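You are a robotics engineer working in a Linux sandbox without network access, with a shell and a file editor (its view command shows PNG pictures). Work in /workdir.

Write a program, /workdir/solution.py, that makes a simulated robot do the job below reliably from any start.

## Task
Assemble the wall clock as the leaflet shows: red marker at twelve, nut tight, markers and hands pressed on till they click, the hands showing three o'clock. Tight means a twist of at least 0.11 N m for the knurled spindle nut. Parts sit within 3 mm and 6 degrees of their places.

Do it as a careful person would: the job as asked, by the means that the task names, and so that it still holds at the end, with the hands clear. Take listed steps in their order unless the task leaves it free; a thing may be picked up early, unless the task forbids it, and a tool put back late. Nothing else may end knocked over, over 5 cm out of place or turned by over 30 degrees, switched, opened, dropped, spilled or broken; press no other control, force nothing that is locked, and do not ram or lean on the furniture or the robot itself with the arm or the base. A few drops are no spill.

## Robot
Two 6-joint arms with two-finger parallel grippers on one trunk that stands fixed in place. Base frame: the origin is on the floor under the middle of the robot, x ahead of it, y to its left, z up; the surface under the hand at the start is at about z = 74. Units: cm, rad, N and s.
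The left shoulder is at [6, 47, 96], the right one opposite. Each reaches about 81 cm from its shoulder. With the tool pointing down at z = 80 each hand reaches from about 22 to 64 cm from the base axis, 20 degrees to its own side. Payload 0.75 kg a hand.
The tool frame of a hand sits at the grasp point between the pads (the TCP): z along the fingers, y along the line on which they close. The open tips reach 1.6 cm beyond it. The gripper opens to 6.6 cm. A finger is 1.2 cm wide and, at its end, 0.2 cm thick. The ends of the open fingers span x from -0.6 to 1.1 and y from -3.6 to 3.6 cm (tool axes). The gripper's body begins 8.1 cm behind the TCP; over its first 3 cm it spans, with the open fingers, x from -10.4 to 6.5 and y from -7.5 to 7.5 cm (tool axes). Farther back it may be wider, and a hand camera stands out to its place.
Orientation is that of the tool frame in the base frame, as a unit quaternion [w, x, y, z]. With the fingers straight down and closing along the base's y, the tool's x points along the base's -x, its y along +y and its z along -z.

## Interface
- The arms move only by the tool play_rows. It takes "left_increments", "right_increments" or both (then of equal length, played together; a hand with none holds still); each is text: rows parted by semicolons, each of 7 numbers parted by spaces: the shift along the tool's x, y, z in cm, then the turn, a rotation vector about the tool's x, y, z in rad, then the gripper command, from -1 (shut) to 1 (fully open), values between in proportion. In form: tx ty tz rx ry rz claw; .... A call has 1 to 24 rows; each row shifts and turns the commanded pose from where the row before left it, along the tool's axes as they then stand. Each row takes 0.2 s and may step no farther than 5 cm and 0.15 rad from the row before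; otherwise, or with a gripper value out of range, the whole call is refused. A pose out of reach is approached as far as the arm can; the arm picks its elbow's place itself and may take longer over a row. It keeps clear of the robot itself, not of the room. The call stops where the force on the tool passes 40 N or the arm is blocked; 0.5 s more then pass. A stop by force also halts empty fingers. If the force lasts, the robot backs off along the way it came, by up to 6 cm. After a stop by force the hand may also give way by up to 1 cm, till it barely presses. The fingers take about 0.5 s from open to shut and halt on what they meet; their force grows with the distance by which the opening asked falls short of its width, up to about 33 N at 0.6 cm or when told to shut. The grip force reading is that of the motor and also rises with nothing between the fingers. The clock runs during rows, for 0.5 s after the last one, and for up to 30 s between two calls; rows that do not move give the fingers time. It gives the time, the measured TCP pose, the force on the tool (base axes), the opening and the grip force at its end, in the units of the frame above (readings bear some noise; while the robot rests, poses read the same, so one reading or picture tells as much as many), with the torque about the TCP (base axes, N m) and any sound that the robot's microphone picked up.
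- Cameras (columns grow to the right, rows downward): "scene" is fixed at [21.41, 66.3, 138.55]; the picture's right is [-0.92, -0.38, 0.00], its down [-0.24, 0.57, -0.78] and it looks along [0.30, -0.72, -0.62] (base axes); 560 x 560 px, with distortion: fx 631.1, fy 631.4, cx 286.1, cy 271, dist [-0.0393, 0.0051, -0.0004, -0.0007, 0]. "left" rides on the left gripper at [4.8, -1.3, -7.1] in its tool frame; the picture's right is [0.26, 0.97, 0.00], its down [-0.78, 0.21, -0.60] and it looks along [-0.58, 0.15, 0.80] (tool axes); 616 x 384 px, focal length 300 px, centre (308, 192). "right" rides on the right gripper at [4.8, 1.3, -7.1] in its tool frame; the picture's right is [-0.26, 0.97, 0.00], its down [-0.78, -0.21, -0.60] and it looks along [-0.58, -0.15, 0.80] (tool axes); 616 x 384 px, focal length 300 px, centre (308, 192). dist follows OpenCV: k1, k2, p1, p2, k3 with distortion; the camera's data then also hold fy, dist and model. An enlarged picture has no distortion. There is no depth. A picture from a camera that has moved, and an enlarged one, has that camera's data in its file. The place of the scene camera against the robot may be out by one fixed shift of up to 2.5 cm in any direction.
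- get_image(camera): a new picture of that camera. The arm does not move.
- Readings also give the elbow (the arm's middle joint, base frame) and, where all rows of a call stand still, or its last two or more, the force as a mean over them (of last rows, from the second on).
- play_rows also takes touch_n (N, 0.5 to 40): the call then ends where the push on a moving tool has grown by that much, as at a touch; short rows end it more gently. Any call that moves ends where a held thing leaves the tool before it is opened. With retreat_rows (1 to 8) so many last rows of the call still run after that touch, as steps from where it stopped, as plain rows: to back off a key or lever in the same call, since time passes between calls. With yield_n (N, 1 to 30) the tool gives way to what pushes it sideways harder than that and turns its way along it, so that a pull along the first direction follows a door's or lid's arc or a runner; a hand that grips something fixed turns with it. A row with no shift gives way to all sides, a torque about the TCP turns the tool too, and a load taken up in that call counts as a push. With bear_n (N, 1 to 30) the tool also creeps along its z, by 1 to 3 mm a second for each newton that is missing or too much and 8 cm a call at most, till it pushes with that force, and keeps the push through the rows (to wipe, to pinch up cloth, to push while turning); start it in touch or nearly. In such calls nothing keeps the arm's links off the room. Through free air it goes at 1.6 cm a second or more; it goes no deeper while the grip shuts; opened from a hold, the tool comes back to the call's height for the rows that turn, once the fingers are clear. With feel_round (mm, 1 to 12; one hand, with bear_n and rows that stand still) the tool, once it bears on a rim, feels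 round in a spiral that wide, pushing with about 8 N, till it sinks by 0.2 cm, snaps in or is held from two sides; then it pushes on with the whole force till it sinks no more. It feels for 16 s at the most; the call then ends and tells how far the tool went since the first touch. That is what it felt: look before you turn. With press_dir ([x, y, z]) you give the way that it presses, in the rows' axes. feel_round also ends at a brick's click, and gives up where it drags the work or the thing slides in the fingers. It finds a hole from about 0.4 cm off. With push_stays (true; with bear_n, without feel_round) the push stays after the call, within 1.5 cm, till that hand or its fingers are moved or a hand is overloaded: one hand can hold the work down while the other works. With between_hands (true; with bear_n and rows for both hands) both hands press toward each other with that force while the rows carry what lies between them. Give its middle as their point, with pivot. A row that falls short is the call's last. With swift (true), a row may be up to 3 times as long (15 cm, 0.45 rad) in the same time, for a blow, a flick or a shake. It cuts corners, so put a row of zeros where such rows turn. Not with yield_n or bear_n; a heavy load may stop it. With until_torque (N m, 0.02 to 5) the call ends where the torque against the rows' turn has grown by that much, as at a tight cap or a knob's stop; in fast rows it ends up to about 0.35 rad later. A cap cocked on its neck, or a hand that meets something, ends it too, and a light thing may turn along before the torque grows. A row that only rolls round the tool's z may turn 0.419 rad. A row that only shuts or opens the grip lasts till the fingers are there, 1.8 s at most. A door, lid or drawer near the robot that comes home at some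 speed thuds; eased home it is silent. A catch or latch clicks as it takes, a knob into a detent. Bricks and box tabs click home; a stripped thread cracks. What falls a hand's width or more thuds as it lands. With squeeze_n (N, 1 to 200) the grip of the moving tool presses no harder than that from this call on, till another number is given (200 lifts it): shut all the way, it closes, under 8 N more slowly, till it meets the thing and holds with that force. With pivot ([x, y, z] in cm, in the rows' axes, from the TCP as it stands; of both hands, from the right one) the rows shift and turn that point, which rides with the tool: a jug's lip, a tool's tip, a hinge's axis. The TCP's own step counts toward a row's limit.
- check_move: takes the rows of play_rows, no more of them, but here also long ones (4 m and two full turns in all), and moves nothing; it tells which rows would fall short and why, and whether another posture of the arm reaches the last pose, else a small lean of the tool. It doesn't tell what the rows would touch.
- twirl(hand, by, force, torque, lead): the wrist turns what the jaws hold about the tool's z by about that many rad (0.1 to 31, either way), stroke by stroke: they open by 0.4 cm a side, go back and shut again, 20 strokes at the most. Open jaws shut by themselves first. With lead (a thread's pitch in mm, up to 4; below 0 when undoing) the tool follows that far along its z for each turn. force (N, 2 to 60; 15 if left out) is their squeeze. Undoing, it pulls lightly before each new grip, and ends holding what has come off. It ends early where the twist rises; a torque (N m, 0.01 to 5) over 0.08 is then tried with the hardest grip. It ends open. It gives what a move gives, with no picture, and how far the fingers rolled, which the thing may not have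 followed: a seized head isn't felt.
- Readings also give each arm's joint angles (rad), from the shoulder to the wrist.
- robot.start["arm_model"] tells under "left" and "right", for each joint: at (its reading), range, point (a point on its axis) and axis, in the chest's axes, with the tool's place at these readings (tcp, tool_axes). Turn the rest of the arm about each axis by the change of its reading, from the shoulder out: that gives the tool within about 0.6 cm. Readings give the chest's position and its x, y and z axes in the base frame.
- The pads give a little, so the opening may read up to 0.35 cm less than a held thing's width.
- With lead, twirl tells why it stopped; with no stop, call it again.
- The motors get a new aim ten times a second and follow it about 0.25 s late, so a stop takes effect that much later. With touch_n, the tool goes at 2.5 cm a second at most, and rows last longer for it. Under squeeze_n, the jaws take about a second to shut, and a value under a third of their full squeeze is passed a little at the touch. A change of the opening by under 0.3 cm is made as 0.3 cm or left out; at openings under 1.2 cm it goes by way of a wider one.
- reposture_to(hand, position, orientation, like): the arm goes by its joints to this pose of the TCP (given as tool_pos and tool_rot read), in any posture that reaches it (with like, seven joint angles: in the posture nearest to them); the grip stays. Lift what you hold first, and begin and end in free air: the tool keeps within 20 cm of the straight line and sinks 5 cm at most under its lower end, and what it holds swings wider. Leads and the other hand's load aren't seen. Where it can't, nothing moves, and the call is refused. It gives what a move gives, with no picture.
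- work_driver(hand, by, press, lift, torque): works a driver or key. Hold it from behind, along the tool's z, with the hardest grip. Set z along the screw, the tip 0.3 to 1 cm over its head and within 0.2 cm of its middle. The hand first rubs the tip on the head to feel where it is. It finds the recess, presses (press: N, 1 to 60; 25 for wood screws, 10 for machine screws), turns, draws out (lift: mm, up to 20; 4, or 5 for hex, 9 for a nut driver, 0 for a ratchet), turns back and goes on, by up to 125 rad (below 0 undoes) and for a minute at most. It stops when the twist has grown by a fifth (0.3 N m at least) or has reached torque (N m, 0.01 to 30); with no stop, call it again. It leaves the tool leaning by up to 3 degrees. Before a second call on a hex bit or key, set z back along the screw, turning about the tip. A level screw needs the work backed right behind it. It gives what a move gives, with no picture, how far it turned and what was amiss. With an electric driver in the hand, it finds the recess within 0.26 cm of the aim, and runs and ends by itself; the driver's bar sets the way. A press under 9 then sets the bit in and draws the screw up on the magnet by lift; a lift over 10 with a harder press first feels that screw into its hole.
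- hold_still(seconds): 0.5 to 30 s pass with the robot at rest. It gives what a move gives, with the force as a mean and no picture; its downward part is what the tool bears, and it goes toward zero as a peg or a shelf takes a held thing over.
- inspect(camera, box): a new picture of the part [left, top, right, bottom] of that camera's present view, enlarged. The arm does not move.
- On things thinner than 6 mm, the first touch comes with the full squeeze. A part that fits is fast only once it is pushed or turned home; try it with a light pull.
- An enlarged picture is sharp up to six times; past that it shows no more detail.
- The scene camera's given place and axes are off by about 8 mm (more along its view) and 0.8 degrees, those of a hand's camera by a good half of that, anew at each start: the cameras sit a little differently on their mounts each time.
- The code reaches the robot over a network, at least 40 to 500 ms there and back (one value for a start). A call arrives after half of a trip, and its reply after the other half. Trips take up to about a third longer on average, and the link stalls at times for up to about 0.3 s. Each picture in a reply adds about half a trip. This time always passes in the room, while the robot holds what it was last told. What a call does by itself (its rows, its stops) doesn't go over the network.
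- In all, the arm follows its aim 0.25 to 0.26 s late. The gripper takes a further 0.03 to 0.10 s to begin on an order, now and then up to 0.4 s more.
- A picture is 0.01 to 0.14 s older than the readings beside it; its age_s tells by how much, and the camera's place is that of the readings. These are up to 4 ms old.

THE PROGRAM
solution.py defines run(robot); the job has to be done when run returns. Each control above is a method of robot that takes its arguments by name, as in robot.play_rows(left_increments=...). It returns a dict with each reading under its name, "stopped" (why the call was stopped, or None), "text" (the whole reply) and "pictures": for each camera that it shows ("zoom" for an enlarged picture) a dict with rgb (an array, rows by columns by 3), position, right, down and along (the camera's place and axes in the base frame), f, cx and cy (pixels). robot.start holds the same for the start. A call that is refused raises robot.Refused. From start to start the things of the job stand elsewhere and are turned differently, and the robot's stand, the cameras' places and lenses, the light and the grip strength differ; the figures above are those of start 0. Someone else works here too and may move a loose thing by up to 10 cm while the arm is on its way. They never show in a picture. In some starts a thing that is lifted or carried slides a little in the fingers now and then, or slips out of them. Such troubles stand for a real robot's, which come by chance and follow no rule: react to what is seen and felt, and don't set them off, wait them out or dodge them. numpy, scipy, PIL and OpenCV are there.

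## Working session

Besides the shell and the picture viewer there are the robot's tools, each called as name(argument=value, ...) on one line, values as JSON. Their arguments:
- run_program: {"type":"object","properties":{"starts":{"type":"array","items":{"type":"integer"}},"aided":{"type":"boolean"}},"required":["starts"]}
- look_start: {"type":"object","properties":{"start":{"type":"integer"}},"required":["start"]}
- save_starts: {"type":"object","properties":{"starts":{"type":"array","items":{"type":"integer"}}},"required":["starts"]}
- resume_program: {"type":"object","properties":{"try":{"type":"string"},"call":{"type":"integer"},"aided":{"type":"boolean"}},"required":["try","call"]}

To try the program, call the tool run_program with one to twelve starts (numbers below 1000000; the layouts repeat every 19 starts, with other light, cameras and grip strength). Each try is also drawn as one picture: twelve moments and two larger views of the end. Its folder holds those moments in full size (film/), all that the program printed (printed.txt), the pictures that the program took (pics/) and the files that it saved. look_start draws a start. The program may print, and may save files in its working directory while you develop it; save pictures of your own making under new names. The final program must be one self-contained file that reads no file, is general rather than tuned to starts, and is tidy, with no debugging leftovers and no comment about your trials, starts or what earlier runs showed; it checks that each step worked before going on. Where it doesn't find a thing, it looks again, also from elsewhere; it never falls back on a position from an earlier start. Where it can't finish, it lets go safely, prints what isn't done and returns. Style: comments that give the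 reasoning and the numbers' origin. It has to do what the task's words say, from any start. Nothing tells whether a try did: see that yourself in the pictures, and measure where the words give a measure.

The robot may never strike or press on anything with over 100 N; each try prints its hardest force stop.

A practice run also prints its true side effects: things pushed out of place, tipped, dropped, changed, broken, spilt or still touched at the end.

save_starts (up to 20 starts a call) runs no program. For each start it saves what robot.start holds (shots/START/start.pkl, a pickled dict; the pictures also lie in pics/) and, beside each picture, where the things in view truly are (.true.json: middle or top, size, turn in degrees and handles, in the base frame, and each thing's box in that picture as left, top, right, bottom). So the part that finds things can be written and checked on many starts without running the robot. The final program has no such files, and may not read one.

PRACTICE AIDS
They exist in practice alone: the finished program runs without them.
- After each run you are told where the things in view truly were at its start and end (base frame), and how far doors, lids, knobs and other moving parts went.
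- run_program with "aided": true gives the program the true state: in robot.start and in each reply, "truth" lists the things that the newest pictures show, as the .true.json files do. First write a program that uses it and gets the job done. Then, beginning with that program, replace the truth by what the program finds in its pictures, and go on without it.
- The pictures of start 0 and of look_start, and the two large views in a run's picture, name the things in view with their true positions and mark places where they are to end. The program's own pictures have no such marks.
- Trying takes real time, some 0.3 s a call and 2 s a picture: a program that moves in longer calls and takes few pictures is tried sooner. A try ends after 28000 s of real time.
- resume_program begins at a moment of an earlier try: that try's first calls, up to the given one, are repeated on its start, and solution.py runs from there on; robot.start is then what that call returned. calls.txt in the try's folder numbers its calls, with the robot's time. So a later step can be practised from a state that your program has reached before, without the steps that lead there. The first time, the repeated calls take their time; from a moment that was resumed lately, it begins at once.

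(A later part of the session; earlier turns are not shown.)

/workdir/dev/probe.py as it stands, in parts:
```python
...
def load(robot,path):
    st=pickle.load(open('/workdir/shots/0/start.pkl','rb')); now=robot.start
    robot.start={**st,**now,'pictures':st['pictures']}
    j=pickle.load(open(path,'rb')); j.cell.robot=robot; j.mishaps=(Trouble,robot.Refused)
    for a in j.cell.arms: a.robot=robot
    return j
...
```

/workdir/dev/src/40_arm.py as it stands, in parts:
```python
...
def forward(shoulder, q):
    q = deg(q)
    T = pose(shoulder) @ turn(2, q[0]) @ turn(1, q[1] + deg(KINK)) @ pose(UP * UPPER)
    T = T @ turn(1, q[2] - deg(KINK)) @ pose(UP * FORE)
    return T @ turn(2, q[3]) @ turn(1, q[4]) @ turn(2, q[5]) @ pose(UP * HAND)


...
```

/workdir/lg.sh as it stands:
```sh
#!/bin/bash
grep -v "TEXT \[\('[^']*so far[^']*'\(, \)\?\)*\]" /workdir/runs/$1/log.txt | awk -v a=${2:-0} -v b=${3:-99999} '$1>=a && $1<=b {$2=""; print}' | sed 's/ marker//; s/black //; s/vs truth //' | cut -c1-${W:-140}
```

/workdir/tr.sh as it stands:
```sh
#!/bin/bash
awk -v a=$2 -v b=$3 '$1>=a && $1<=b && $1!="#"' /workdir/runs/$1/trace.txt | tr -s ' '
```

```bash
cd /workdir; python3 - <<'E'
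import pickle,collections,re,numpy as np
o=pickle.load(open('runs/036_start0/cm.pkl','rb'))
print(collections.Counter(re.sub(r'[\d.]+','N',r[-1]) for r in o))
for r in sorted(o,key=lambda r:r[5]):
    if 'every row' not in r[-1]: print(r[0],np.round(r[1:6],0),r[6].round(2),r[-1][:150])
print('ok min room',sorted(round(r[5],1) for r in o if 'every row' in r[-1])[:20])
E
./tr.sh 035_start1 401 446 | cut -c1-150
```

```text
Counter({'every row is in reach': 520, 'right hand would fall short: row N (row N: joint N at its end (N is at the shoulder); short by N cm and N rad; another posture of the arm reaches the last pose)': 24, "left hand would fall short: row N (row N: the arm would meet the robot's body; short by N cm and N rad; no clear posture reaches the last pose from here)": 23, 'left hand would fall short: row N (row N: joint N at its end (N is at the shoulder); short by N cm and N rad; another posture of the arm reaches the last pose)': 21, "left hand would fall short: row N (row N: the arm would meet the robot's body; short by N cm and N rad; no clear posture reaches the last pose from here; it does with the tool turned by [-N, N, N] rad about the base axes)": 19, "right hand would fall short: row N (row N: the arm would meet the robot's body; short by N cm and N rad; no clear posture reaches the last pose from here; it does with the tool turned by [-N, N, -N] rad about the base axes)": 19, "right hand would fall short: row N (row N: the arm would meet the robot's body; short by N cm and N rad; no clear posture reaches the last pose from here)": 19, "right hand would fall short: row N (row N: the arm would meet the robot's body; short by N cm and N rad; no clear posture reaches the last pose from here; it does with the tool turned by [-N, N, N] rad about the base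 axes)": 13, "left hand would fall short: row N (row N: the arm would meet the robot's body; short by N cm and N rad; no clear posture reaches the last pose from here; it does with the tool turned by [-N, N, -N] rad about the base axes)": 7, "right hand would fall short: row N (row N: the arm would meet the robot's body; short by N cm and N rad; no clear posture reaches the last pose from here; it does with the tool turned by [N, N, N] rad about the base axes)": 7, "left hand would fall short: row N (row N: the arm would meet the robot's body; short by N cm and N rad; no clear posture reaches the last pose from here; it does with the tool turned by [N, N, N] rad about the base axes)": 5, "left hand would fall short: row N (row N: the arm would meet the robot's body; short by N cm and N rad; no clear posture reaches the last pose from here; it does with the tool turned by [N, N, -N] rad about the base axes)": 5, "right hand would fall short: row N (row N: the arm would meet the robot's body; short by N cm and N rad; no clear posture reaches the last pose from here; it does with the tool turned by [N, N, -N] rad about the base axes)": 4, 'left hand would fall short: row N (row N: joint N at its end (N is at the shoulder); short by N cm and N rad; no clear posture reaches the last pose from here)': 3, 'right hand would fall short: row N (row N: joint N at its end (N is at the shoulder); short by N cm and N rad; no clear posture reaches the last pose from here; it does with the tool turned by [N, N, -N] rad about the base axes)': 2, 'right hand would fall short: row N (row N: joint N at its end (N is at the shoulder); short by N cm and N rad; no clear posture reaches the last pose from here; it does with the tool turned by [-N, N, N] rad about the base axes)': 2, 'left hand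 would fall short: row N (row N: joint N at its end (N is at the shoulder); short by N cm and N rad; no clear posture reaches the last pose from here; it does with the tool turned by [-N, N, N] rad about the base axes)': 1, "left hand would fall short: row N (row N: the arm would meet the robot's body; short by N cm and N rad; another posture of the arm reaches the last pose)": 1, 'left hand would fall short: row N (row N: joint N at its end (N is at the shoulder); short by N cm and N rad; no clear posture reaches the last pose from here; it does with the tool turned by [-N, N, -N] rad about the base axes)': 1, 'right hand would fall short: row N (row N: joint N at its end (N is at the shoulder); short by N cm and N rad; no clear posture reaches the last pose from here; it does with the tool turned by [-N, N, -N] rad about the base axes)': 1, 'right hand would fall short: row N (row N: joint N at its end (N is at the shoulder); short by N cm and N rad; no clear posture reaches the last pose from here)': 1, 'right hand would fall short: row N (row N: joint N at its end (N is at the shoulder); short by N cm and N rad; no clear posture reaches the last pose from here; it does with the tool turned by [N, N, N] rad about the base axes)': 1, "right hand would fall short: row N (row N: the arm would meet the robot's body; short by N cm and N rad; another posture of the arm reaches the last pose)": 1})
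left [23. 32. 71. 20.  0.] [-0.97  0.31  2.45  0.48  0.64 -2.63] left hand would fall short: row 1 (row 1: the arm would meet the robot's body; short by 4.9 cm and 0.192 rad; no clear posture reaches the last pose f
right [ 23.  -5. 112. -21.   0.] [ 1.29  0.84  1.33 -0.23  1.27 -0.56] right hand would fall short: row 1 (row 1: the arm would meet the robot's body; short by 3.1 cm and 0.244 rad; no clear posture reaches the last pose 
right [ 29.  -6. 208. -21.   0.] [ 1.16  0.59  1.86 -0.54  0.45 -2.01] right hand would fall short: row 1 (row 1: joint 6 at its end (1 is at the shoulder); short by 5.9 cm and 0.698 rad; no clear posture reaches the last
left [ 21.  16. 322.   8.   0.] [-1.15  0.38  2.23  0.17  0.41 -0.64] left hand would fall short: row 1 (row 1: the arm would meet the robot's body; short by 4.2 cm and 0.105 rad; no clear posture reaches the last pose f
right [ 21.   2. 172. -16.   0.] [ 1.39  0.83  1.34 -0.33  0.99 -1.43] right hand would fall short: row 1 (row 1: the arm would meet the robot's body; short by 6.9 cm and 0.716 rad; no clear posture reaches the last pose 
right [19. -7. 54.  2.  0.] [ 1.25  0.56  1.85 -0.02  0.7   0.33] right hand would fall short: row 1 (row 1: the arm would meet the robot's body; short by 5.8 cm and 0.209 rad; no clear posture reaches the last pose 
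left [ 20. -14. 251.  40.   0.] [-1.2   0.92  1.31 -0.93  0.55  1.44] left hand would fall short: row 1 (row 1: the arm would meet the robot's body; short by 6.7 cm and 0.384 rad; no clear posture reaches the last pose f
left [ 19.  29. 260. -15.   0.] [-1.11  0.3   2.44  0.26  0.63  0.4 ] left hand would fall short: row 1 (row 1: the arm would meet the robot's body; short by 8.6 cm and 0.454 rad; no clear posture reaches the last pose f
right [ 19.  12. 205. -15.   0.] [ 1.43  1.04  0.9  -0.25  1.07 -2.05] right hand would fall short: row 1 (row 1: joint 6 at its end (1 is at the shoulder); short by 11.7 cm and 0.908 rad; no clear posture reaches the las
right [ 20. -23.  92. -17.   0.] [ 1.14  0.43  2.18 -0.18  0.81 -0.32] right hand would fall short: row 1 (row 1: the arm would meet the robot's body; short by 6.2 cm and 0.349 rad; no clear posture reaches the last pose 
left [ 19.  25. 321.  -0.   1.] [-1.04  0.27  2.45 -0.    0.43 -0.35] left hand would fall short: row 1 (row 1: the arm would meet the robot's body; short by 5.7 cm and 0.14 rad; no clear posture reaches the last pose fr
left [ 21.   3.  73. -19.   1.] [-1.15  0.58  1.87 -0.46  0.49 -2.03] left hand would fall short: row 1 (row 1: the arm would meet the robot's body; short by 4.4 cm and 0.209 rad; no clear posture reaches the last pose f
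right [ 26.  -5. 357.  38.   1.] [ 1.4   0.71  1.74 -0.93  0.86  2.16] right hand would fall short: row 1 (row 1: the arm would meet the robot's body; short by 4.6 cm and 0.122 rad; no clear posture reaches the last pose 
left [ 25.   5. 343.  25.   1.] [-1.3   0.6   1.87  0.74  0.56 -1.62] left hand would fall short: row 1 (row 1: the arm would meet the robot's body; short by 3.2 cm and 0.07 rad; no clear posture reaches the last pose fr
right [ 22. -18. 316.   8.   1.] [ 1.15  0.42  2.13 -0.22  0.64  2.1 ] right hand would fall short: row 1 (row 1: the arm would meet the robot's body; short by 3.7 cm and 0.105 rad; no clear posture reaches the last pose 
right [ 25.  -3. 296.  30.   1.] [ 1.31  1.01  1.03 -0.34  1.52  2.51] right hand would fall short: row 1 (row 1: the arm would meet the robot's body; short by 2.4 cm and 0.105 rad; no clear posture reaches the last pose 
right [ 20.   0. 292. -15.   1.] [1.21 0.66 1.67 0.3  0.64 2.16] right hand would fall short: row 1 (row 1: the arm would meet the robot's body; short by 5.5 cm and 0.244 rad; no clear posture reaches the last pose 
left [ 19. -12. 243.  13.   1.] [-1.31  1.02  0.92 -0.18  1.03  0.82] left hand would fall short: row 1 (row 1: the arm would meet the robot's body; short by 8.5 cm and 0.489 rad; no clear posture reaches the last pose f
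right [ 21. -23.  77. -16.   1.] [ 1.06  0.44  2.14 -0.11  0.84 -0.2 ] right hand would fall short: row 1 (row 1: the arm would meet the robot's body; short by 4.6 cm and 0.227 rad; no clear posture reaches the last pose 
right [ 28. -40. 130. -25.   1.] [ 0.72  0.28  2.62 -1.07  0.49 -0.53] right hand would fall short: row 1 (row 1: the arm would meet the robot's body; short by 2.1 cm and 0.122 rad; no clear posture reaches the last pose 
right [ 22.  -3. 275.  12.   1.] [ 1.25  0.8   1.38 -0.09  1.15  2.78] right hand would fall short: row 1 (row 1: the arm would meet the robot's body; short by 4.3 cm and 0.244 rad; no clear posture reaches the last pose 
right [ 21. -10. 339.   4.   1.] [ 1.21  0.53  1.9  -0.1   0.71  1.64] right hand would fall short: row 1 (row 1: the arm would meet the robot's body; short by 2.0 cm and 0.035 rad; no clear posture reaches the last pose 
left [ 22.  -3. 354.   8.   1.] [-1.31  0.82  1.32  0.16  0.96 -1.3 ] left hand would fall short: row 1 (row 1: the arm would meet the robot's body; short by 2.1 cm and 0.017 rad; no clear posture reaches the last pose f
left [22. 10. 35.  7.  1.] [-1.22  0.56  1.84  0.18  0.78 -1.96] left hand would fall short: row 1 (row 1: the arm would meet the robot's body; short by 2.3 cm and 0.052 rad; no clear posture reaches the last pose f
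right [ 19.   5. 272.  11.   1.] [ 1.34  1.06  0.84 -0.05  1.42  2.89] right hand would fall short: row 1 (row 1: the arm would meet the robot's body; short by 7.7 cm and 0.384 rad; no clear posture reaches the last pose 
left [ 19.   5. 235. -12.   1.] [-1.35  0.7   1.59  0.19  1.01  0.71] left hand would fall short: row 1 (row 1: the arm would meet the robot's body; short by 7.4 cm and 0.576 rad; no clear posture reaches the last pose f
right [ 20. -32.  63. -43.   1.] [ 0.94  0.6   2.11 -0.12  1.18 -0.07] right hand would fall short: row 1 (row 1: the arm would meet the robot's body; short by 4.8 cm and 0.175 rad; no clear posture reaches the last pose 
right [ 26.   5. 139. -13.   1.] [ 1.29  1.08  0.81 -0.22  1.36 -1.09] right hand would fall short: row 1 (row 1: the arm would meet the robot's body; short by 1.0 cm and 0.07 rad; no clear posture reaches the last pose f
left [ 19.  17. 162. -11.   1.] [-1.26  0.35  2.29  0.39  0.41  1.85] left hand would fall short: row 1 (row 1: joint 6 at its end (1 is at the shoulder); short by 8.8 cm and 0.89 rad; no clear posture reaches the last p
left [ 21.  19.  74. -11.   1.] [-0.97  0.33  2.36 -0.43  0.36 -1.87] left hand would fall short: row 1 (row 1: the arm would meet the robot's body; short by 4.6 cm and 0.209 rad; no clear posture reaches the last pose f
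right [ 20. -27. 133. -10.   1.] [ 1.12  0.27  2.46 -0.36  0.5  -0.88] right hand would fall short: row 1 (row 1: the arm would meet the robot's body; short by 7.7 cm and 0.576 rad; no clear posture reaches the last pose 
left [ 21.  -3. 255.  18.   1.] [-1.2   0.72  1.56 -0.33  0.63  0.88] left hand would fall short: row 1 (row 1: the arm would meet the robot's body; short by 3.8 cm and 0.244 rad; no clear posture reaches the last pose f
right [ 22.  -7. 102.  35.   1.] [ 1.    0.53  2.14  1.54  0.42 -2.22] right hand would fall short: row 1 (row 1: the arm would meet the robot's body; short by 2.7 cm and 0.192 rad; no clear posture reaches the last pose 
right [ 20. -17.  85.   8.   1.] [ 1.09  0.35  2.29  0.15  0.38 -0.54] right hand would fall short: row 1 (row 1: the arm would meet the robot's body; short by 5.7 cm and 0.314 rad; no clear posture reaches the last pose 
right [21. -3. 99.  8.  1.] [ 1.2   0.63  1.7   0.11  0.69 -0.6 ] right hand would fall short: row 1 (row 1: the arm would meet the robot's body; short by 4.3 cm and 0.279 rad; no clear posture reaches the last pose 
left [ 20.  33.  65. -34.   1.] [-0.13  0.36  2.66 -1.11  0.65 -0.19] left hand would fall short: row 1 (row 1: the arm would meet the robot's body; short by 4.6 cm and 0.157 rad; no clear posture reaches the last pose f
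left [ 22.  44. 273.  -9.   1.] [-0.37  0.14  2.76  0.43  0.33  0.74] left hand would fall short: row 1 (row 1: the arm would meet the robot's body; short by 5.7 cm and 0.209 rad; no clear posture reaches the last pose f
right [ 24. -42. 291.  11.   1.] [ 0.47  0.16  2.72 -0.63  0.34  2.27] right hand would fall short: row 1 (row 1: the arm would meet the robot's body; short by 2.7 cm and 0.087 rad; no clear posture reaches the last pose 
right [ 19.   7. 242.  -6.   1.] [ 1.34  0.87  1.22 -0.04  0.94 -2.86] right hand would fall short: row 1 (row 1: the arm would meet the robot's body; short by 7.5 cm and 0.489 rad; no clear posture reaches the last pose 
right [ 29. -18. 195. -14.   1.] [ 1.    0.4   2.21 -0.46  0.38 -1.99] right hand would fall short: row 1 (row 1: joint 6 at its end (1 is at the shoulder); short by 6.7 cm and 0.803 rad; no clear posture reaches the last
right [28. -2. 41. 41.  1.] [ 1.26  0.64  1.96 -1.82  0.36  2.27] right hand would fall short: row 1 (row 1: the arm would meet the robot's body; short by 1.5 cm and 0.052 rad; no clear posture reaches the last pose 
left [ 24.  33. 209. -12.   1.] [-0.86  0.21  2.61  0.63  0.34  1.17] left hand would fall short: row 1 (row 1: the arm would meet the robot's body; short by 3.1 cm and 0.227 rad; no clear posture reaches the last pose f
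right [ 22.   8. 280. -14.   1.] [1.24 0.86 1.26 0.16 0.81 2.54] right hand would fall short: row 1 (row 1: the arm would meet the robot's body; short by 3.7 cm and 0.175 rad; no clear posture reaches the last pose 
right [ 22.  12. 105.  17.   1.] [ 1.25  0.98  1.02  0.2   0.9  -0.69] right hand would fall short: row 1 (row 1: the arm would meet the robot's body; short by 3.8 cm and 0.209 rad; no clear posture reaches the last pose 
left [ 21.  40. 108.  10.   1.] [-0.55  0.17  2.69  0.28  0.43 -2.69] left hand would fall short: row 1 (row 1: the arm would meet the robot's body; short by 5.8 cm and 0.262 rad; no clear posture reaches the last pose f
left [ 20.   7. 236.  29.   1.] [-1.01  0.54  2.03 -0.97  0.57  1.99] left hand would fall short: row 1 (row 1: the arm would meet the robot's body; short by 4.7 cm and 0.401 rad; no clear posture reaches the last pose f
right [ 20. -24. 109.   4.   1.] [ 0.98  0.27  2.44  0.13  0.39 -1.03] right hand would fall short: row 1 (row 1: the arm would meet the robot's body; short by 6.0 cm and 0.384 rad; no clear posture reaches the last pose 
left [ 21.  17. 295. -26.   1.] [-1.12  0.66  1.74  0.01  1.19  0.01] left hand would fall short: row 1 (row 1: the arm would meet the robot's body; short by 3.6 cm and 0.175 rad; no clear posture reaches the last pose f
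< truncated lines 50-140 >
... 1.4   0.    0.96 -2.19] right hand would fall short: row 1 (row 1: joint 6 at its end (1 is at the shoulder); short by 7.5 cm and 0.942 rad; another posture of the arm reache
right [31.  1.  1. 47.  5.] [ 1.37  0.88  1.47 -1.08  0.94  2.1 ] right hand would fall short: row 1 (row 1: the arm would meet the robot's body; short by 0.9 cm and 0.035 rad; another posture of the arm reaches the 
left [ 26.  11. 136.   4.   5.] [-1.05  0.59  1.79 -0.03  0.84  2.89] left hand would fall short: row 1 (row 1: joint 6 at its end (1 is at the shoulder); short by 3.0 cm and 0.297 rad; another posture of the arm reaches
left [ 20.  14. 151.  40.   5.] [-1.    0.82  1.53 -0.31  1.44  2.8 ] left hand would fall short: row 1 (row 1: joint 6 at its end (1 is at the shoulder); short by 5.1 cm and 0.506 rad; another posture of the arm reaches
right [ 28.   2. 213.   5.   6.] [ 1.14  0.94  1.08  0.04  1.19 -2.6 ] right hand would fall short: row 1 (row 1: joint 6 at its end (1 is at the shoulder); short by 5.8 cm and 0.576 rad; another posture of the arm reache
right [ 29.   7. 201.   2.   6.] [ 1.16  1.15  0.66  0.03  1.37 -2.36] right hand would fall short: row 1 (row 1: joint 6 at its end (1 is at the shoulder); short by 8.0 cm and 0.803 rad; another posture of the arm reache
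left [ 19.   4. 161.  40.   6.] [-1.07  1.01  1.11 -0.45  1.58  2.53] left hand would fall short: row 1 (row 1: joint 6 at its end (1 is at the shoulder); short by 7.5 cm and 0.768 rad; another posture of the arm reaches
left [ 37.  10. 163. -20.   6.] [-0.97  0.61  1.8   0.47  0.5   2.07] left hand would fall short: row 1 (row 1: joint 6 at its end (1 is at the shoulder); short by 5.6 cm and 0.768 rad; another posture of the arm reaches
right [ 33.   6. 190.  -6.   7.] [ 1.13  1.07  0.81 -0.09  1.2  -2.16] right hand would fall short: row 1 (row 1: joint 6 at its end (1 is at the shoulder); short by 8.6 cm and 0.96 rad; another posture of the arm reaches
right [ 33.   9. 234. -22.   7.] [ 1.16  0.94  1.12 -0.12  0.71 -2.85] right hand would fall short: row 1 (row 1: joint 6 at its end (1 is at the shoulder); short by 3.2 cm and 0.244 rad; another posture of the arm reache
left [ 21.   6. 151.  40.   7.] [-1.05  1.04  1.05 -0.35  1.67  2.67] left hand would fall short: row 1 (row 1: joint 6 at its end (1 is at the shoulder); short by 5.8 cm and 0.611 rad; another posture of the arm reaches
left [ 30.  18. 157.   2.   7.] [-0.86  0.49  1.99 -0.02  0.69  2.7 ] left hand would fall short: row 1 (row 1: joint 6 at its end (1 is at the shoulder); short by 4.3 cm and 0.524 rad; another posture of the arm reaches
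right [ 27.   3. 196.  11.   7.] [ 1.11  1.03  0.91  0.15  1.34 -2.34] right hand would fall short: row 1 (row 1: joint 6 at its end (1 is at the shoulder); short by 7.8 cm and 0.855 rad; another posture of the arm reache
left [ 28.  12. 172.  10.   7.] [-0.95  0.63  1.71 -0.16  0.93  2.43] left hand would fall short: row 1 (row 1: joint 6 at its end (1 is at the shoulder); short by 6.3 cm and 0.855 rad; another posture of the arm reaches
right [ 32.  -3. 226.  -8.   7.] [ 1.06  0.72  1.52 -0.05  0.77 -2.85] right hand would fall short: row 1 (row 1: joint 6 at its end (1 is at the shoulder); short by 2.9 cm and 0.297 rad; another posture of the arm reache
left [ 37.   2. 165. -16.   7.] [-1.05  0.81  1.37  0.28  0.78  2.17] left hand would fall short: row 1 (row 1: joint 6 at its end (1 is at the shoulder); short by 6.5 cm and 0.838 rad; another posture of the arm reaches
right [ 32.   3. 212.  -3.   7.] [ 1.1   0.95  1.06 -0.03  1.09 -2.59] right hand would fall short: row 1 (row 1: joint 6 at its end (1 is at the shoulder); short by 5.6 cm and 0.576 rad; another posture of the arm reache
left [ 34.  19. 169.  -5.   8.] [-0.82  0.49  2.    0.1   0.58  2.44] left hand would fall short: row 1 (row 1: joint 6 at its end (1 is at the shoulder); short by 5.5 cm and 0.733 rad; another posture of the arm reaches
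left [ 27.  10. 168.  17.   8.] [-0.96  0.71  1.58 -0.22  1.09  2.53] left hand would fall short: row 1 (row 1: joint 6 at its end (1 is at the shoulder); short by 6.0 cm and 0.785 rad; another posture of the arm reaches
right [ 37.   2. 200. -12.   9.] [ 1.05  0.93  1.12 -0.17  0.94 -2.35] right hand would fall short: row 1 (row 1: joint 6 at its end (1 is at the shoulder); short by 6.4 cm and 0.75 rad; another posture of the arm reaches
right [ 24. -14. 190.  30.   9.] [ 0.9   0.71  1.67  0.36  1.19 -2.63] right hand would fall short: row 1 (row 1: joint 6 at its end (1 is at the shoulder); short by 6.1 cm and 0.75 rad; another posture of the arm reaches
right [ 29.  -1. 187.  14.   9.] [ 1.02  0.93  1.12  0.2   1.25 -2.32] right hand would fall short: row 1 (row 1: joint 6 at its end (1 is at the shoulder); short by 7.3 cm and 0.925 rad; another posture of the arm reache
left [ 37.  -8. 139. -20.   9.] [-1.1   1.04  0.93  0.18  0.86  2.66] left hand would fall short: row 1 (row 1: joint 6 at its end (1 is at the shoulder); short by 4.8 cm and 0.419 rad; another posture of the arm reaches
left [ 31.   2. 137.   6.   9.] [-1.06  0.9   1.16 -0.04  1.19  2.85] left hand would fall short: row 1 (row 1: joint 6 at its end (1 is at the shoulder); short by 3.4 cm and 0.367 rad; another posture of the arm reaches
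right [ 29. -28. 185.  19.  10.] [ 0.58  0.46  2.11  0.2   0.87 -2.8 ] right hand would fall short: row 1 (row 1: joint 6 at its end (1 is at the shoulder); short by 5.4 cm and 0.593 rad; another posture of the arm reache
left [ 26.  11. 144.  39.  11.] [-0.95  0.99  1.14 -0.2   1.65  2.87] left hand would fall short: row 1 (row 1: joint 6 at its end (1 is at the shoulder); short by 3.5 cm and 0.401 rad; another posture of the arm reaches
right [ 24. -15. 215.  58.  11.] [ 0.9   1.12  1.09  0.26  1.92 -2.89] right hand would fall short: row 1 (row 1: joint 6 at its end (1 is at the shoulder); short by 3.4 cm and 0.384 rad; another posture of the arm reache
right [ 25. -16. 205.  42.  11.] [ 0.86  0.86  1.45  0.27  1.52 -2.84] right hand would fall short: row 1 (row 1: joint 6 at its end (1 is at the shoulder); short by 4.2 cm and 0.489 rad; another posture of the arm reache
right [ 26. -23. 199.  38.  12.] [ 0.72  0.71  1.76  0.25  1.32 -2.89] right hand would fall short: row 1 (row 1: joint 6 at its end (1 is at the shoulder); short by 4.1 cm and 0.454 rad; another posture of the arm reache
right [ 26. -31. 181.  36.  12.] [ 0.46  0.58  2.04  0.28  1.13 -2.9 ] right hand would fall short: row 1 (row 1: joint 6 at its end (1 is at the shoulder); short by 5.2 cm and 0.541 rad; another posture of the arm reache
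left [ 27.  16. 163.  36.  12.] [-0.81  0.8   1.52 -0.3   1.39  2.77] left hand would fall short: row 1 (row 1: joint 6 at its end (1 is at the shoulder); short by 4.7 cm and 0.593 rad; another posture of the arm reaches
right [ 31. -24. 190.  22.  13.] [ 0.64  0.6   1.84  0.2   1.06 -2.8 ] right hand would fall short: row 1 (row 1: joint 6 at its end (1 is at the shoulder); short by 4.6 cm and 0.559 rad; another posture of the arm reache
right [ 38.  -6. 185.   3.  13.] [ 0.9   0.87  1.22  0.04  1.09 -2.35] right hand would fall short: row 1 (row 1: joint 6 at its end (1 is at the shoulder); short by 6.0 cm and 0.89 rad; another posture of the arm reaches
left [ 33.  22. 161.  21.  14.] [-0.67  0.65  1.73 -0.13  1.12  2.89] left hand would fall short: row 1 (row 1: joint 6 at its end (1 is at the shoulder); short by 3.7 cm and 0.436 rad; another posture of the arm reaches
left [ 28.  20. 164.  38.  14.] [-0.72  0.78  1.6  -0.27  1.39  2.84] left hand would fall short: row 1 (row 1: joint 6 at its end (1 is at the shoulder); short by 4.3 cm and 0.524 rad; another posture of the arm reaches
left [ 32.   6. 150.  28.  14.] [-0.93  1.09  0.85 -0.19  1.65  2.76] left hand would fall short: row 1 (row 1: joint 6 at its end (1 is at the shoulder); short by 4.0 cm and 0.489 rad; another posture of the arm reaches
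left [ 27.  27. 173.  43.  14.] [-0.54  0.71  1.82 -0.29  1.33  2.9 ] left hand would fall short: row 1 (row 1: joint 6 at its end (1 is at the shoulder); short by 4.4 cm and 0.489 rad; another posture of the arm reaches
right [ 36.  -3. 198.  14.  15.] [ 0.92  1.07  0.83  0.14  1.45 -2.56] right hand would fall short: row 1 (row 1: joint 6 at its end (1 is at the shoulder); short by 5.3 cm and 0.681 rad; another posture of the arm reache
right [ 27. -15. 190.  54.  16.] [ 0.76  1.02  1.24  0.46  1.71 -2.7 ] right hand would fall short: row 1 (row 1: joint 6 at its end (1 is at the shoulder); short by 5.1 cm and 0.663 rad; another posture of the arm reache
left [ 36.  11. 152.  22.  17.] [-0.82  0.97  1.06 -0.12  1.48  2.85] left hand would fall short: row 1 (row 1: joint 6 at its end (1 is at the shoulder); short by 3.1 cm and 0.419 rad; another posture of the arm reaches
right [ 30. -20. 197.  53.  19.] [ 0.67  1.02  1.23  0.3   1.78 -2.85] right hand would fall short: row 1 (row 1: joint 6 at its end (1 is at the shoulder); short by 3.7 cm and 0.454 rad; another posture of the arm reache
right [ 35. -16. 185.  35.  20.] [ 0.66  0.93  1.24  0.32  1.51 -2.68] right hand would fall short: row 1 (row 1: joint 6 at its end (1 is at the shoulder); short by 4.8 cm and 0.681 rad; another posture of the arm reache
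ok min room [np.float64(2.1), np.float64(2.4), np.float64(2.5), np.float64(2.6), np.float64(2.6), np.float64(2.7), np.float64(2.7), np.float64(2.7), np.float64(2.7), np.float64(2.7), np.float64(2.8), np.float64(2.8), np.float64(2.9), np.float64(3.0), np.float64(3.1), np.float64(3.1), np.float64(3.2), np.float64(3.2), np.float64(3.4), np.float64(3.4)]
 401 l lift cmd 4 -3 57 | mv 1 -1 32 | dqc 1 -106 3 30 36 | lag 1 -50 0 3 5 | F 6 -6 -4 q2 1.28 z 81.06 w 2.66 tq 0.02 
 402 l open_to cmd 0 0 0 | mv 0 0 0 | dqc 0 0 0 0 0 | lag 0 -51 0 3 1 | F 6 -4 -4 q2 1.28 z 81.07 w 2.66 tq 0.01 
 403 l swing cmd -24 112 -40 | mv -23 110 -17 | dqc -136 115 -250 951 597 | lag 1 -12 -1 5 -3 | F -6 7 1 q2 1.03 z 79.18 w 2.66 tq 0.04 
 405 l swing cmd 3 -1 -11 | mv 2 -1 -10 | dqc 2 19 0 3 -28 | lag 4 -11 2 4 -12 | F -4 5 2 q2 1.03 z 78.22 w 2.66 tq -0.03 
 406 l steer cmd 0 0 -16 | mv 1 -1 -13 | dqc 0 26 5 2 -30 | lag 4 -8 7 5 -11 | F 1 -2 3 q2 1.04 z 76.89 w 2.66 tq 0.01 
 407 l steer cmd -1 2 -8 | mv -1 2 -7 | dqc 0 14 1 2 -4 | lag 3 -4 0 7 -5 | F 1 -1 2 q2 1.04 z 76.17 w 2.66 tq 0.03 
 408 l steer cmd 0 0 -8 | mv 0 0 -9 | dqc 0 14 0 0 -16 | lag 2 -7 3 6 -8 | F 1 -1 2 q2 1.04 z 75.26 w 2.66 tq 0.01 
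 409 l open_to cmd 0 0 0 | mv 1 1 -1 | dqc 0 0 0 0 0 | lag 2 -9 3 2 -8 | F -2 1 3 q2 1.04 z 75.20 w 1.69 tq 0.02 
 410 l lift cmd 2 -4 48 | mv -1 1 26 | dqc -2 -87 -7 -2 64 | lag 0 -49 -5 2 5 | F 4 -4 -4 q2 1.03 z 77.80 w 1.69 tq 0.03 
 412 l swing cmd -162 -244 -16 | mv -156 -246 0 | dqc -418 54 -37 -206 -665 | lag -2 -16 3 0 -10 | F -3 10 2 q2 1.00 z 77.82 w 1.69 tq 0.01 
 414 l swing cmd -1 -4 -15 | mv -3 -3 -15 | dqc -4 43 -35 5 -2 | lag -1 -13 -3 2 -7 | F -3 11 2 q2 0.96 z 76.31 w 1.69 tq 0.03 
 415 l steer cmd 2 0 -11 | mv 2 -1 -7 | dqc 0 19 2 9 -25 | lag -1 -8 1 5 -16 | F -1 3 3 q2 0.96 z 75.59 w 1.69 tq 0.01 
 416 l steer cmd 0 0 -7 | mv 0 0 -1 | dqc 0 13 0 1 -11 | lag -1 2 1 6 -25 | F -2 8 4 q2 0.96 z 75.45 w 1.69 tq -0.05 
 417 l steer cmd 0 0 -6 | mv 0 0 0 | dqc 0 11 -1 0 -9 | lag -1 12 1 6 -34 | F -2 6 4 q2 0.96 z 75.45 w 1.69 tq 0.02 
 418 l steer cmd 0 0 -6 | mv 0 0 0 | dqc 0 11 -1 1 -8 | lag -1 23 1 7 -42 | F -3 7 4 q2 0.96 z 75.44 w 1.69 tq 0.02 
 419 l steer cmd 0 1 -6 | mv 0 0 0 | dqc 0 11 -2 0 -7 | lag -1 33 1 7 -50 | F -2 6 4 q2 0.96 z 75.44 w 1.69 tq -0.04 
 420 l steer cmd 0 1 -6 | mv 0 0 0 | dqc 0 12 -2 1 -6 | lag -1 44 -1 8 -56 | F -2 5 4 q2 0.96 z 75.44 w 1.69 tq -0.04 
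 421 l steer cmd 0 1 -6 | mv 0 0 0 | dqc 0 12 -3 1 -5 | lag -1 57 -7 8 -55 | F 0 2 5 q2 0.95 z 75.41 w 1.69 tq -0.04 
 422 l steer cmd 0 1 -6 | mv 0 0 0 | dqc 0 11 -3 1 -3 | lag -1 68 -10 8 -58 | F 0 3 5 q2 0.95 z 75.41 w 1.69 tq -0.03 
 423 l steer cmd 0 1 -6 | mv 0 0 0 | dqc 0 12 -4 1 -3 | lag -1 80 -14 10 -60 | F -1 3 5 q2 0.95 z 75.40 w 1.69 tq -0.03 
 424 l steer cmd 0 1 -6 | mv 0 0 0 | dqc 0 12 -4 1 -2 | lag -1 91 -17 11 -63 | F 0 4 5 q2 0.94 z 75.40 w 1.69 tq -0.02 
 425 l steer cmd 0 1 -6 | mv 0 0 0 | dqc 0 12 -5 2 -1 | lag -1 103 -21 13 -64 | F 0 4 6 q2 0.94 z 75.39 w 1.69 tq -0.07 
 426 l steer cmd 0 1 -6 | mv 0 0 0 | dqc 0 12 -5 2 -1 | lag -1 115 -26 14 -65 | F -1 4 5 q2 0.93 z 75.39 w 1.69 tq -0.03 
 427 l open_to cmd 0 0 0 | mv 0 0 0 | dqc 0 0 0 0 0 | lag -1 115 -27 15 -65 | F -2 6 6 q2 0.93 z 75.39 w 2.66 tq 0.03 
 428 l lift cmd 1 -13 125 | mv -1 -5 96 | dqc 1 -222 21 -8 120 | lag -1 29 52 7 -107 | F -1 0 -4 q2 0.95 z 85.00 w 2.66 tq -0.00 
 429 r open_to cmd 0 0 0 | mv -2 0 -5 | dqc 0 0 0 0 0 | lag -5 -4 -5 4 -6 | F -1 -1 1 q2 1.94 z 98.69 w 2.70 tq -0.01 
 430 l swing cmd 125 576 173 | mv 130 577 184 | dqc 1136 -1055 973 161 450 | lag -42 16 121 44 -134 | F 0 -1 1 q2 1.93 z 103.09 w 2.66 tq 0.01 
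 431 r swing cmd -135 302 -210 | mv -131 303 -206 | dqc 729 499 548 2141 -807 | lag -2 2 5 5 4 | F 2 2 3 q2 2.48 z 78.93 w 2.70 tq 0.03 
 433 r swing cmd 0 1 -17 | mv 0 1 0 | dqc -3 70 -14 51 32 | lag -5 71 -11 50 36 | F 1 1 3 q2 2.47 z 78.81 w 2.70 tq 0.02 
 434 r steer cmd 0 0 -24 | mv 0 -1 -1 | dqc 0 98 -17 91 46 | lag -5 165 -28 143 83 | F 0 1 3 q2 2.45 z 78.67 w 2.70 tq 0.09 
 435 r steer cmd 0 0 -22 | mv 0 0 0 | dqc 0 94 -23 72 49 | lag -5 259 -51 215 132 | F 0 0 3 q2 2.43 z 78.65 w 2.70 tq 0.03 
 436 r steer cmd 0 0 -22 | mv 0 0 -1 | dqc 0 93 -30 56 47 | lag -6 351 -82 265 180 | F 0 0 3 q2 2.40 z 78.58 w 2.70 tq 0.04 
 437 r steer cmd 0 1 -21 | mv 0 0 -1 | dqc 0 89 -6318 42 46 | lag -6 439 -6401 303 225 | F 0 -1 3 q2 -3.92 z 78.53 w 2.70 tq 0.02 
 438 r steer cmd 1 1 -21 | mv 0 0 0 | dqc 0 86 -40 32 42 | lag -5 524 -6440 342 266 | F 0 0 4 q2 -3.96 z 78.52 w 2.70 tq 0.04 
 439 r steer cmd 1 1 -21 | mv 0 0 0 | dqc 0 83 -45 25 36 | lag -5 606 -6485 365 301 | F 0 -1 4 q2 -4.00 z 78.50 w 2.70 tq 0.02 
 440 r steer cmd 1 1 -21 | mv 0 0 0 | dqc 0 81 -50 20 31 | lag -5 687 -6535 384 332 | F 0 0 2 q2 -4.05 z 78.49 w 2.70 tq 0.04 
 441 r steer cmd 1 1 -21 | mv 0 0 0 | dqc 0 78 -54 15 27 | lag -7 766 -6590 394 361 | F 1 -1 2 q2 -4.11 z 78.48 w 2.70 tq 0.03 
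 442 r steer cmd 1 1 -21 | mv 0 0 0 | dqc 0 76 -58 12 23 | lag -8 841 -6649 404 384 | F 0 0 3 q2 -4.16 z 78.47 w 2.70 tq 0.03 
 443 r steer cmd 1 1 -20 | mv 0 0 0 | dqc 0 74 -62 10 18 | lag -6 914 -6710 422 401 | F 0 0 3 q2 -4.23 z 78.45 w 2.70 tq 0.02 
 444 r steer cmd 1 1 -20 | mv 0 0 0 | dqc 0 72 -66 7 14 | lag -6 985 -6776 428 415 | F 0 -1 3 q2 -4.29 z 78.44 w 2.70 tq 0.03 
 445 r steer cmd 1 1 -20 | mv 0 0 0 | dqc 0 71 -70 6 10 | lag -6 1055 -6846 433 425 | F -1 -1 2 q2 -4.36 z 78.43 w 2.70 tq 0.00 
 446 r open_to cmd 0 0 0 | mv 0 0 0 | dqc 0 0 0 0 0 | lag -7 1056 -6846 433 425 | F 1 -1 2 q2 -4.36 z 78.43 w 2.70 tq 0.02 
```

```bash
cd /workdir; cat > /tmp/k.py <<'E'
import sys; sys.path.insert(0,'/workdir/dev')
from show import *
o=pickle.load(open('runs/036_start0/cm.pkl','rb'))
R=[]
for side,x,y,yaw,tilt,room,q,t in o:
    if 'joint' in t: continue
    sh=np.array([6,47 if side=='left' else -47,96.]); T=forward(sh,q)
    R.append(('body' in t,room,T,q,x,y,yaw,tilt,side))
bad=np.array([r[0] for r in R]); room=np.array([r[1] for r in R])
print(len(R),bad.sum())
for lo in np.arange(0,8,.5):
    m=(room>=lo)&(room<lo+.5); print(lo,m.sum(),bad[m].sum(),end=' | ')
print()
for r in R:
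    if r[0] and r[1]>3.2:
        T=r[2]; w=T[:3,3]-20*T[:3,2]; print(r[8],np.round(r[4:8]),'room %.1f'%r[1],'wrist',w.round(1),r[3].round(2))
E
python3 /tmp/k.py
```

```text
643 123
0.0 8 8 | 0.5 20 20 | 1.0 32 32 | 1.5 17 17 | 2.0 27 25 | 2.5 24 12 | 3.0 15 5 | 3.5 10 2 | 4.0 19 1 | 4.5 17 0 | 5.0 29 1 | 5.5 17 0 | 6.0 16 0 | 6.5 21 0 | 7.0 25 0 | 7.5 18 0 | 
left [ 18.   8. 212.  46.] room 4.0 wrist [31.3 16.3 89.5] [-0.88  0.7   1.88 -1.02  1.    2.47]
left [ 30.  15. 356.  46.] room 3.8 wrist [14.6 16.3 89.6] [-1.3   0.58  2.21  1.55  0.75 -2.64]
left [ 19.  29. 344. -21.] room 3.3 wrist [27.  26.5 94.6] [-0.77  0.38  2.32 -0.24  0.78 -0.29]
left [ 19.  42.  17. -24.] room 3.2 wrist [27.4 44.5 94. ] [-0.12  0.28  2.61 -0.27  0.66 -0.16]
left [ 19.  28.  30. -29.] room 3.4 wrist [28.8 33.3 93.2] [-0.54  0.39  2.42 -0.7   0.73 -0.44]
right [ 19. -41.  30. -41.] room 4.2 wrist [ 31.3 -33.3  90.6] [ 0.5   0.51  2.33 -0.03  1.02 -0.01]
right [31.  1.  1. 47.] room 5.1 wrist [15.6  0.4 89.5] [ 1.37  0.88  1.47 -1.08  0.94  2.1 ]
```

```bash
cd /workdir; for s in 1 3 4 7; do ./lg.sh 035_start$s | grep -E " down " | awk '{$2="";print}' | tr -s ' ' | sed 's/F.*calls//' | tr '\n' ';'; echo; done | cut -c1-1500; python3 - <<'E'
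import numpy as np,re
for s in (4,7):
    L={}
    for l in open(f'/workdir/runs/035_start{s}/trace.txt'):
        if l[0]=='#': continue
        w=l.split(); lag=np.array(l.split('lag')[1].split('|')[0].split(),float); L.setdefault(w[2],[]).append(lag)
    for k,v in L.items(): v=np.array(v); print(s,k,len(v),np.percentile(v,1,axis=0).round(),np.percentile(v,99,axis=0).round())
E
```

```text
303 True [ 0.4 -0.1 0.2]  4 q2 2.18;333 True [-0.1 -0.3 -0.7]  6 q2 1.24;365 True [-0.1 -0.4 1.2]  4 q2 1.43;383 True [-0.3 -0.3 0.8]  4 q2 1.77;408 True [ 0.1 0.7 -1.1]  4 q2 1.04;445  13 q2 2.48;671  13 q2 2.48;703  13 q2 1.81;729  13 q2 2.48;
165 True [-0.5 0.1 -0.7]  8 q2 1.53;210 True [-0.5 0.3 -2.1]  17 q2 1.31;261 True [-0.1 0.2 -0.9]  8 q2 1.73;289 True [-0.3 0.1 -0.5]  4 q2 1.13;308 True [-0.5 0.3 -0.5]  5 q2 1.28;336 True [ 0.7 0.4 -0.9]  6 q2 1.12;371 True [-0.4 -0.5 -1.9]  4 q2 1.57;398 True [-0.4 0.4 -0.9]  5 q2 1.54;433 True [-0.3 -0.2 -1.3]  7 q2 1.16;483 True [ 0.5 -0.2 -0.8]  6 q2 1.37;513 True [-0.6 0.2 -0.7]  4 q2 1.66;540 True [ 0.7 -0. -0.1]  4 q2 1.93;565 True [-0.1 0.2 0.4]  5 q2 1.14;587 True [ 0.6 -0.3 0.4]  7 q2 0.97;615 True [-0.7 0.2 -1.1]  5 q2 1.74;649 True [-0.1 -0.6 -0.5]  5 q2 2.16;669 True [-0. -0.6 -1.5]  7 q2 1.37;
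300 True [-0.6 -0.2 0.5]  4 q2 1.49;326 True [-0. -0. -1.]  4 q2 1.73;356 True [0.1 0.4 0.2]  7 q2 2.12;410 True [ 0. -0.8 -0.4]  12 q2 1.20;438 True [-0.4 0.2 0.9]  9 q2 1.54;469 True [-0.4 0.1 -1.7]  10 q2 1.87;486 True [0.3 0.6 0.9]  4 q2 1.98;511 True [ 0.3 -0.7 1.5]  4 q2 2.20;558 True [-0.4 -0.1 -0.9]  5 q2 1.58;596 True [-0.6 -0.2 -1.3]  8 q2 1.71;623 True [ 0. -0. -0.9]  7 q2 1.61;650 True [-0. 0.3 -0. ]  4 q2 1.98;679 True [ 0.1 -0.2 -1.7]  4 q2 1.42;761 True [ 0.5 -0.1 -2.9]  26 q2 1.10;786 True [ 0.4 -0.5 -1.3]  11 q2 1.15;820 True [-0.7 0.1 -1.4]  5 q2 1.37;838 True [-0. 0.4 1.9]  5 q2 1.07;894 True [-0.5 -0.1 -3. ]  31 q2 1.06;931 True [ 0.2 -0.2 0.3]  9 q2 1.23;968 True [ 0.3 -0.3 -1.9]  12 q2 0.92;1094 True [-0.4 0.2 -4.1]  24 q2 0.98;1135 True [-0.1 -0. 0.7]  4 q2 1.20;1172 True [-0.4 -0.1 -0. ]  4 q2 0.99;1199 True [ 0.5 0.6 -1.2]  5 q2 1.03;
360 True [-0.6 -0.3 -1.7]  5 q2 1.61;400 True [-0.3 -0.7 -1.8]  14 q2 1.26;456 True [-0.1 0. -1.2]  12 q2 1.87;521 True [ 0.3 0.2 -0.1]  10 q2 1.54;541 True [-0.2 -0.6 -1.7]  5 q2 1.08;588 True [ 0.1 0.3 -2.7]  19 q2 1.17;623 True [-0.2 0.3 -1.9]  14 q2 1.53;654 True [-0. 0.2 -0.7]  5 q2 0.82;695 True [ 0.6 -0. -1.4]  16 q2 1.73;712 True [ 0.4 -0.5 1.2]  4 q2 1.90;744 True [0.5 0.4 0.6]  12 q2 1.20;765 True [-0.9 -0.2 -0.2]  6 q2 1.98;795 True [ 0.2 -0.1 -1.6]  7 q2 1.81;813 True [-0.1 -0.1 -0.1]  5 q2 1.89;842 True [-0.4 -0.1 0.7]  4 q2 1.00;862 True [0.2 0.7 0.4]  5 q2 1.08;
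4 swing 235 [-65. -38. -30. -11. -17.] [  8.  61.  33. 145.  62.]
4 open_to 138 [-89. -54. -29.  -9. -13.] [  7.  69.  32. 128.  70.]
4 find_fi 6 [ 1.  0. -9. -2. -4.] [5. 3. 2. 3. 5.]
4 steer 423 [-11. -41. -19. -14. -19.] [  5.  72.  36. 126.  57.]
4 lift 53 [-19. -72. -23.  -9.  -6.] [  3.  21.  23. 146.  66.]
4 push 55 [ -8.   0.  -6. -32. -10.] [  7. 104.  24. 106.  49.]
4 ease 16 [-22. -16.  -3.  -7.  -6.] [ 1. 83.  8. 90. 12.]
4 roll 40 [ -4. -23.  -4.  -5. -11.] [ 1. 12.  9.  4.  1.]
7 swing 179 [ -7. -21. -29. -11. -11.] [12.  7. 12. 13. 13.]
7 open_to 105 [ -7. -52. -21. -11. -15.] [14.  8. 14. 10. 10.]
7 find_fi 6 [-6.  1. -5. -2.  0.] [ 5.  7. -0.  1.  0.]
7 steer 253 [ -4. -14. -18. -12. -15.] [ 5.  1.  7. 14.  9.]
7 lift 35 [ -2. -65. -13. -13.  -8.] [  2. -42.  11.  10.  13.]
7 push 42 [ -5.   4.  -3. -31. -10.] [ 9. 70. 27. 28. 15.]
7 ease 11 [ -1. -28.  -2.  -3.  -9.] [ 0.  2. 10. 16.  3.]
```

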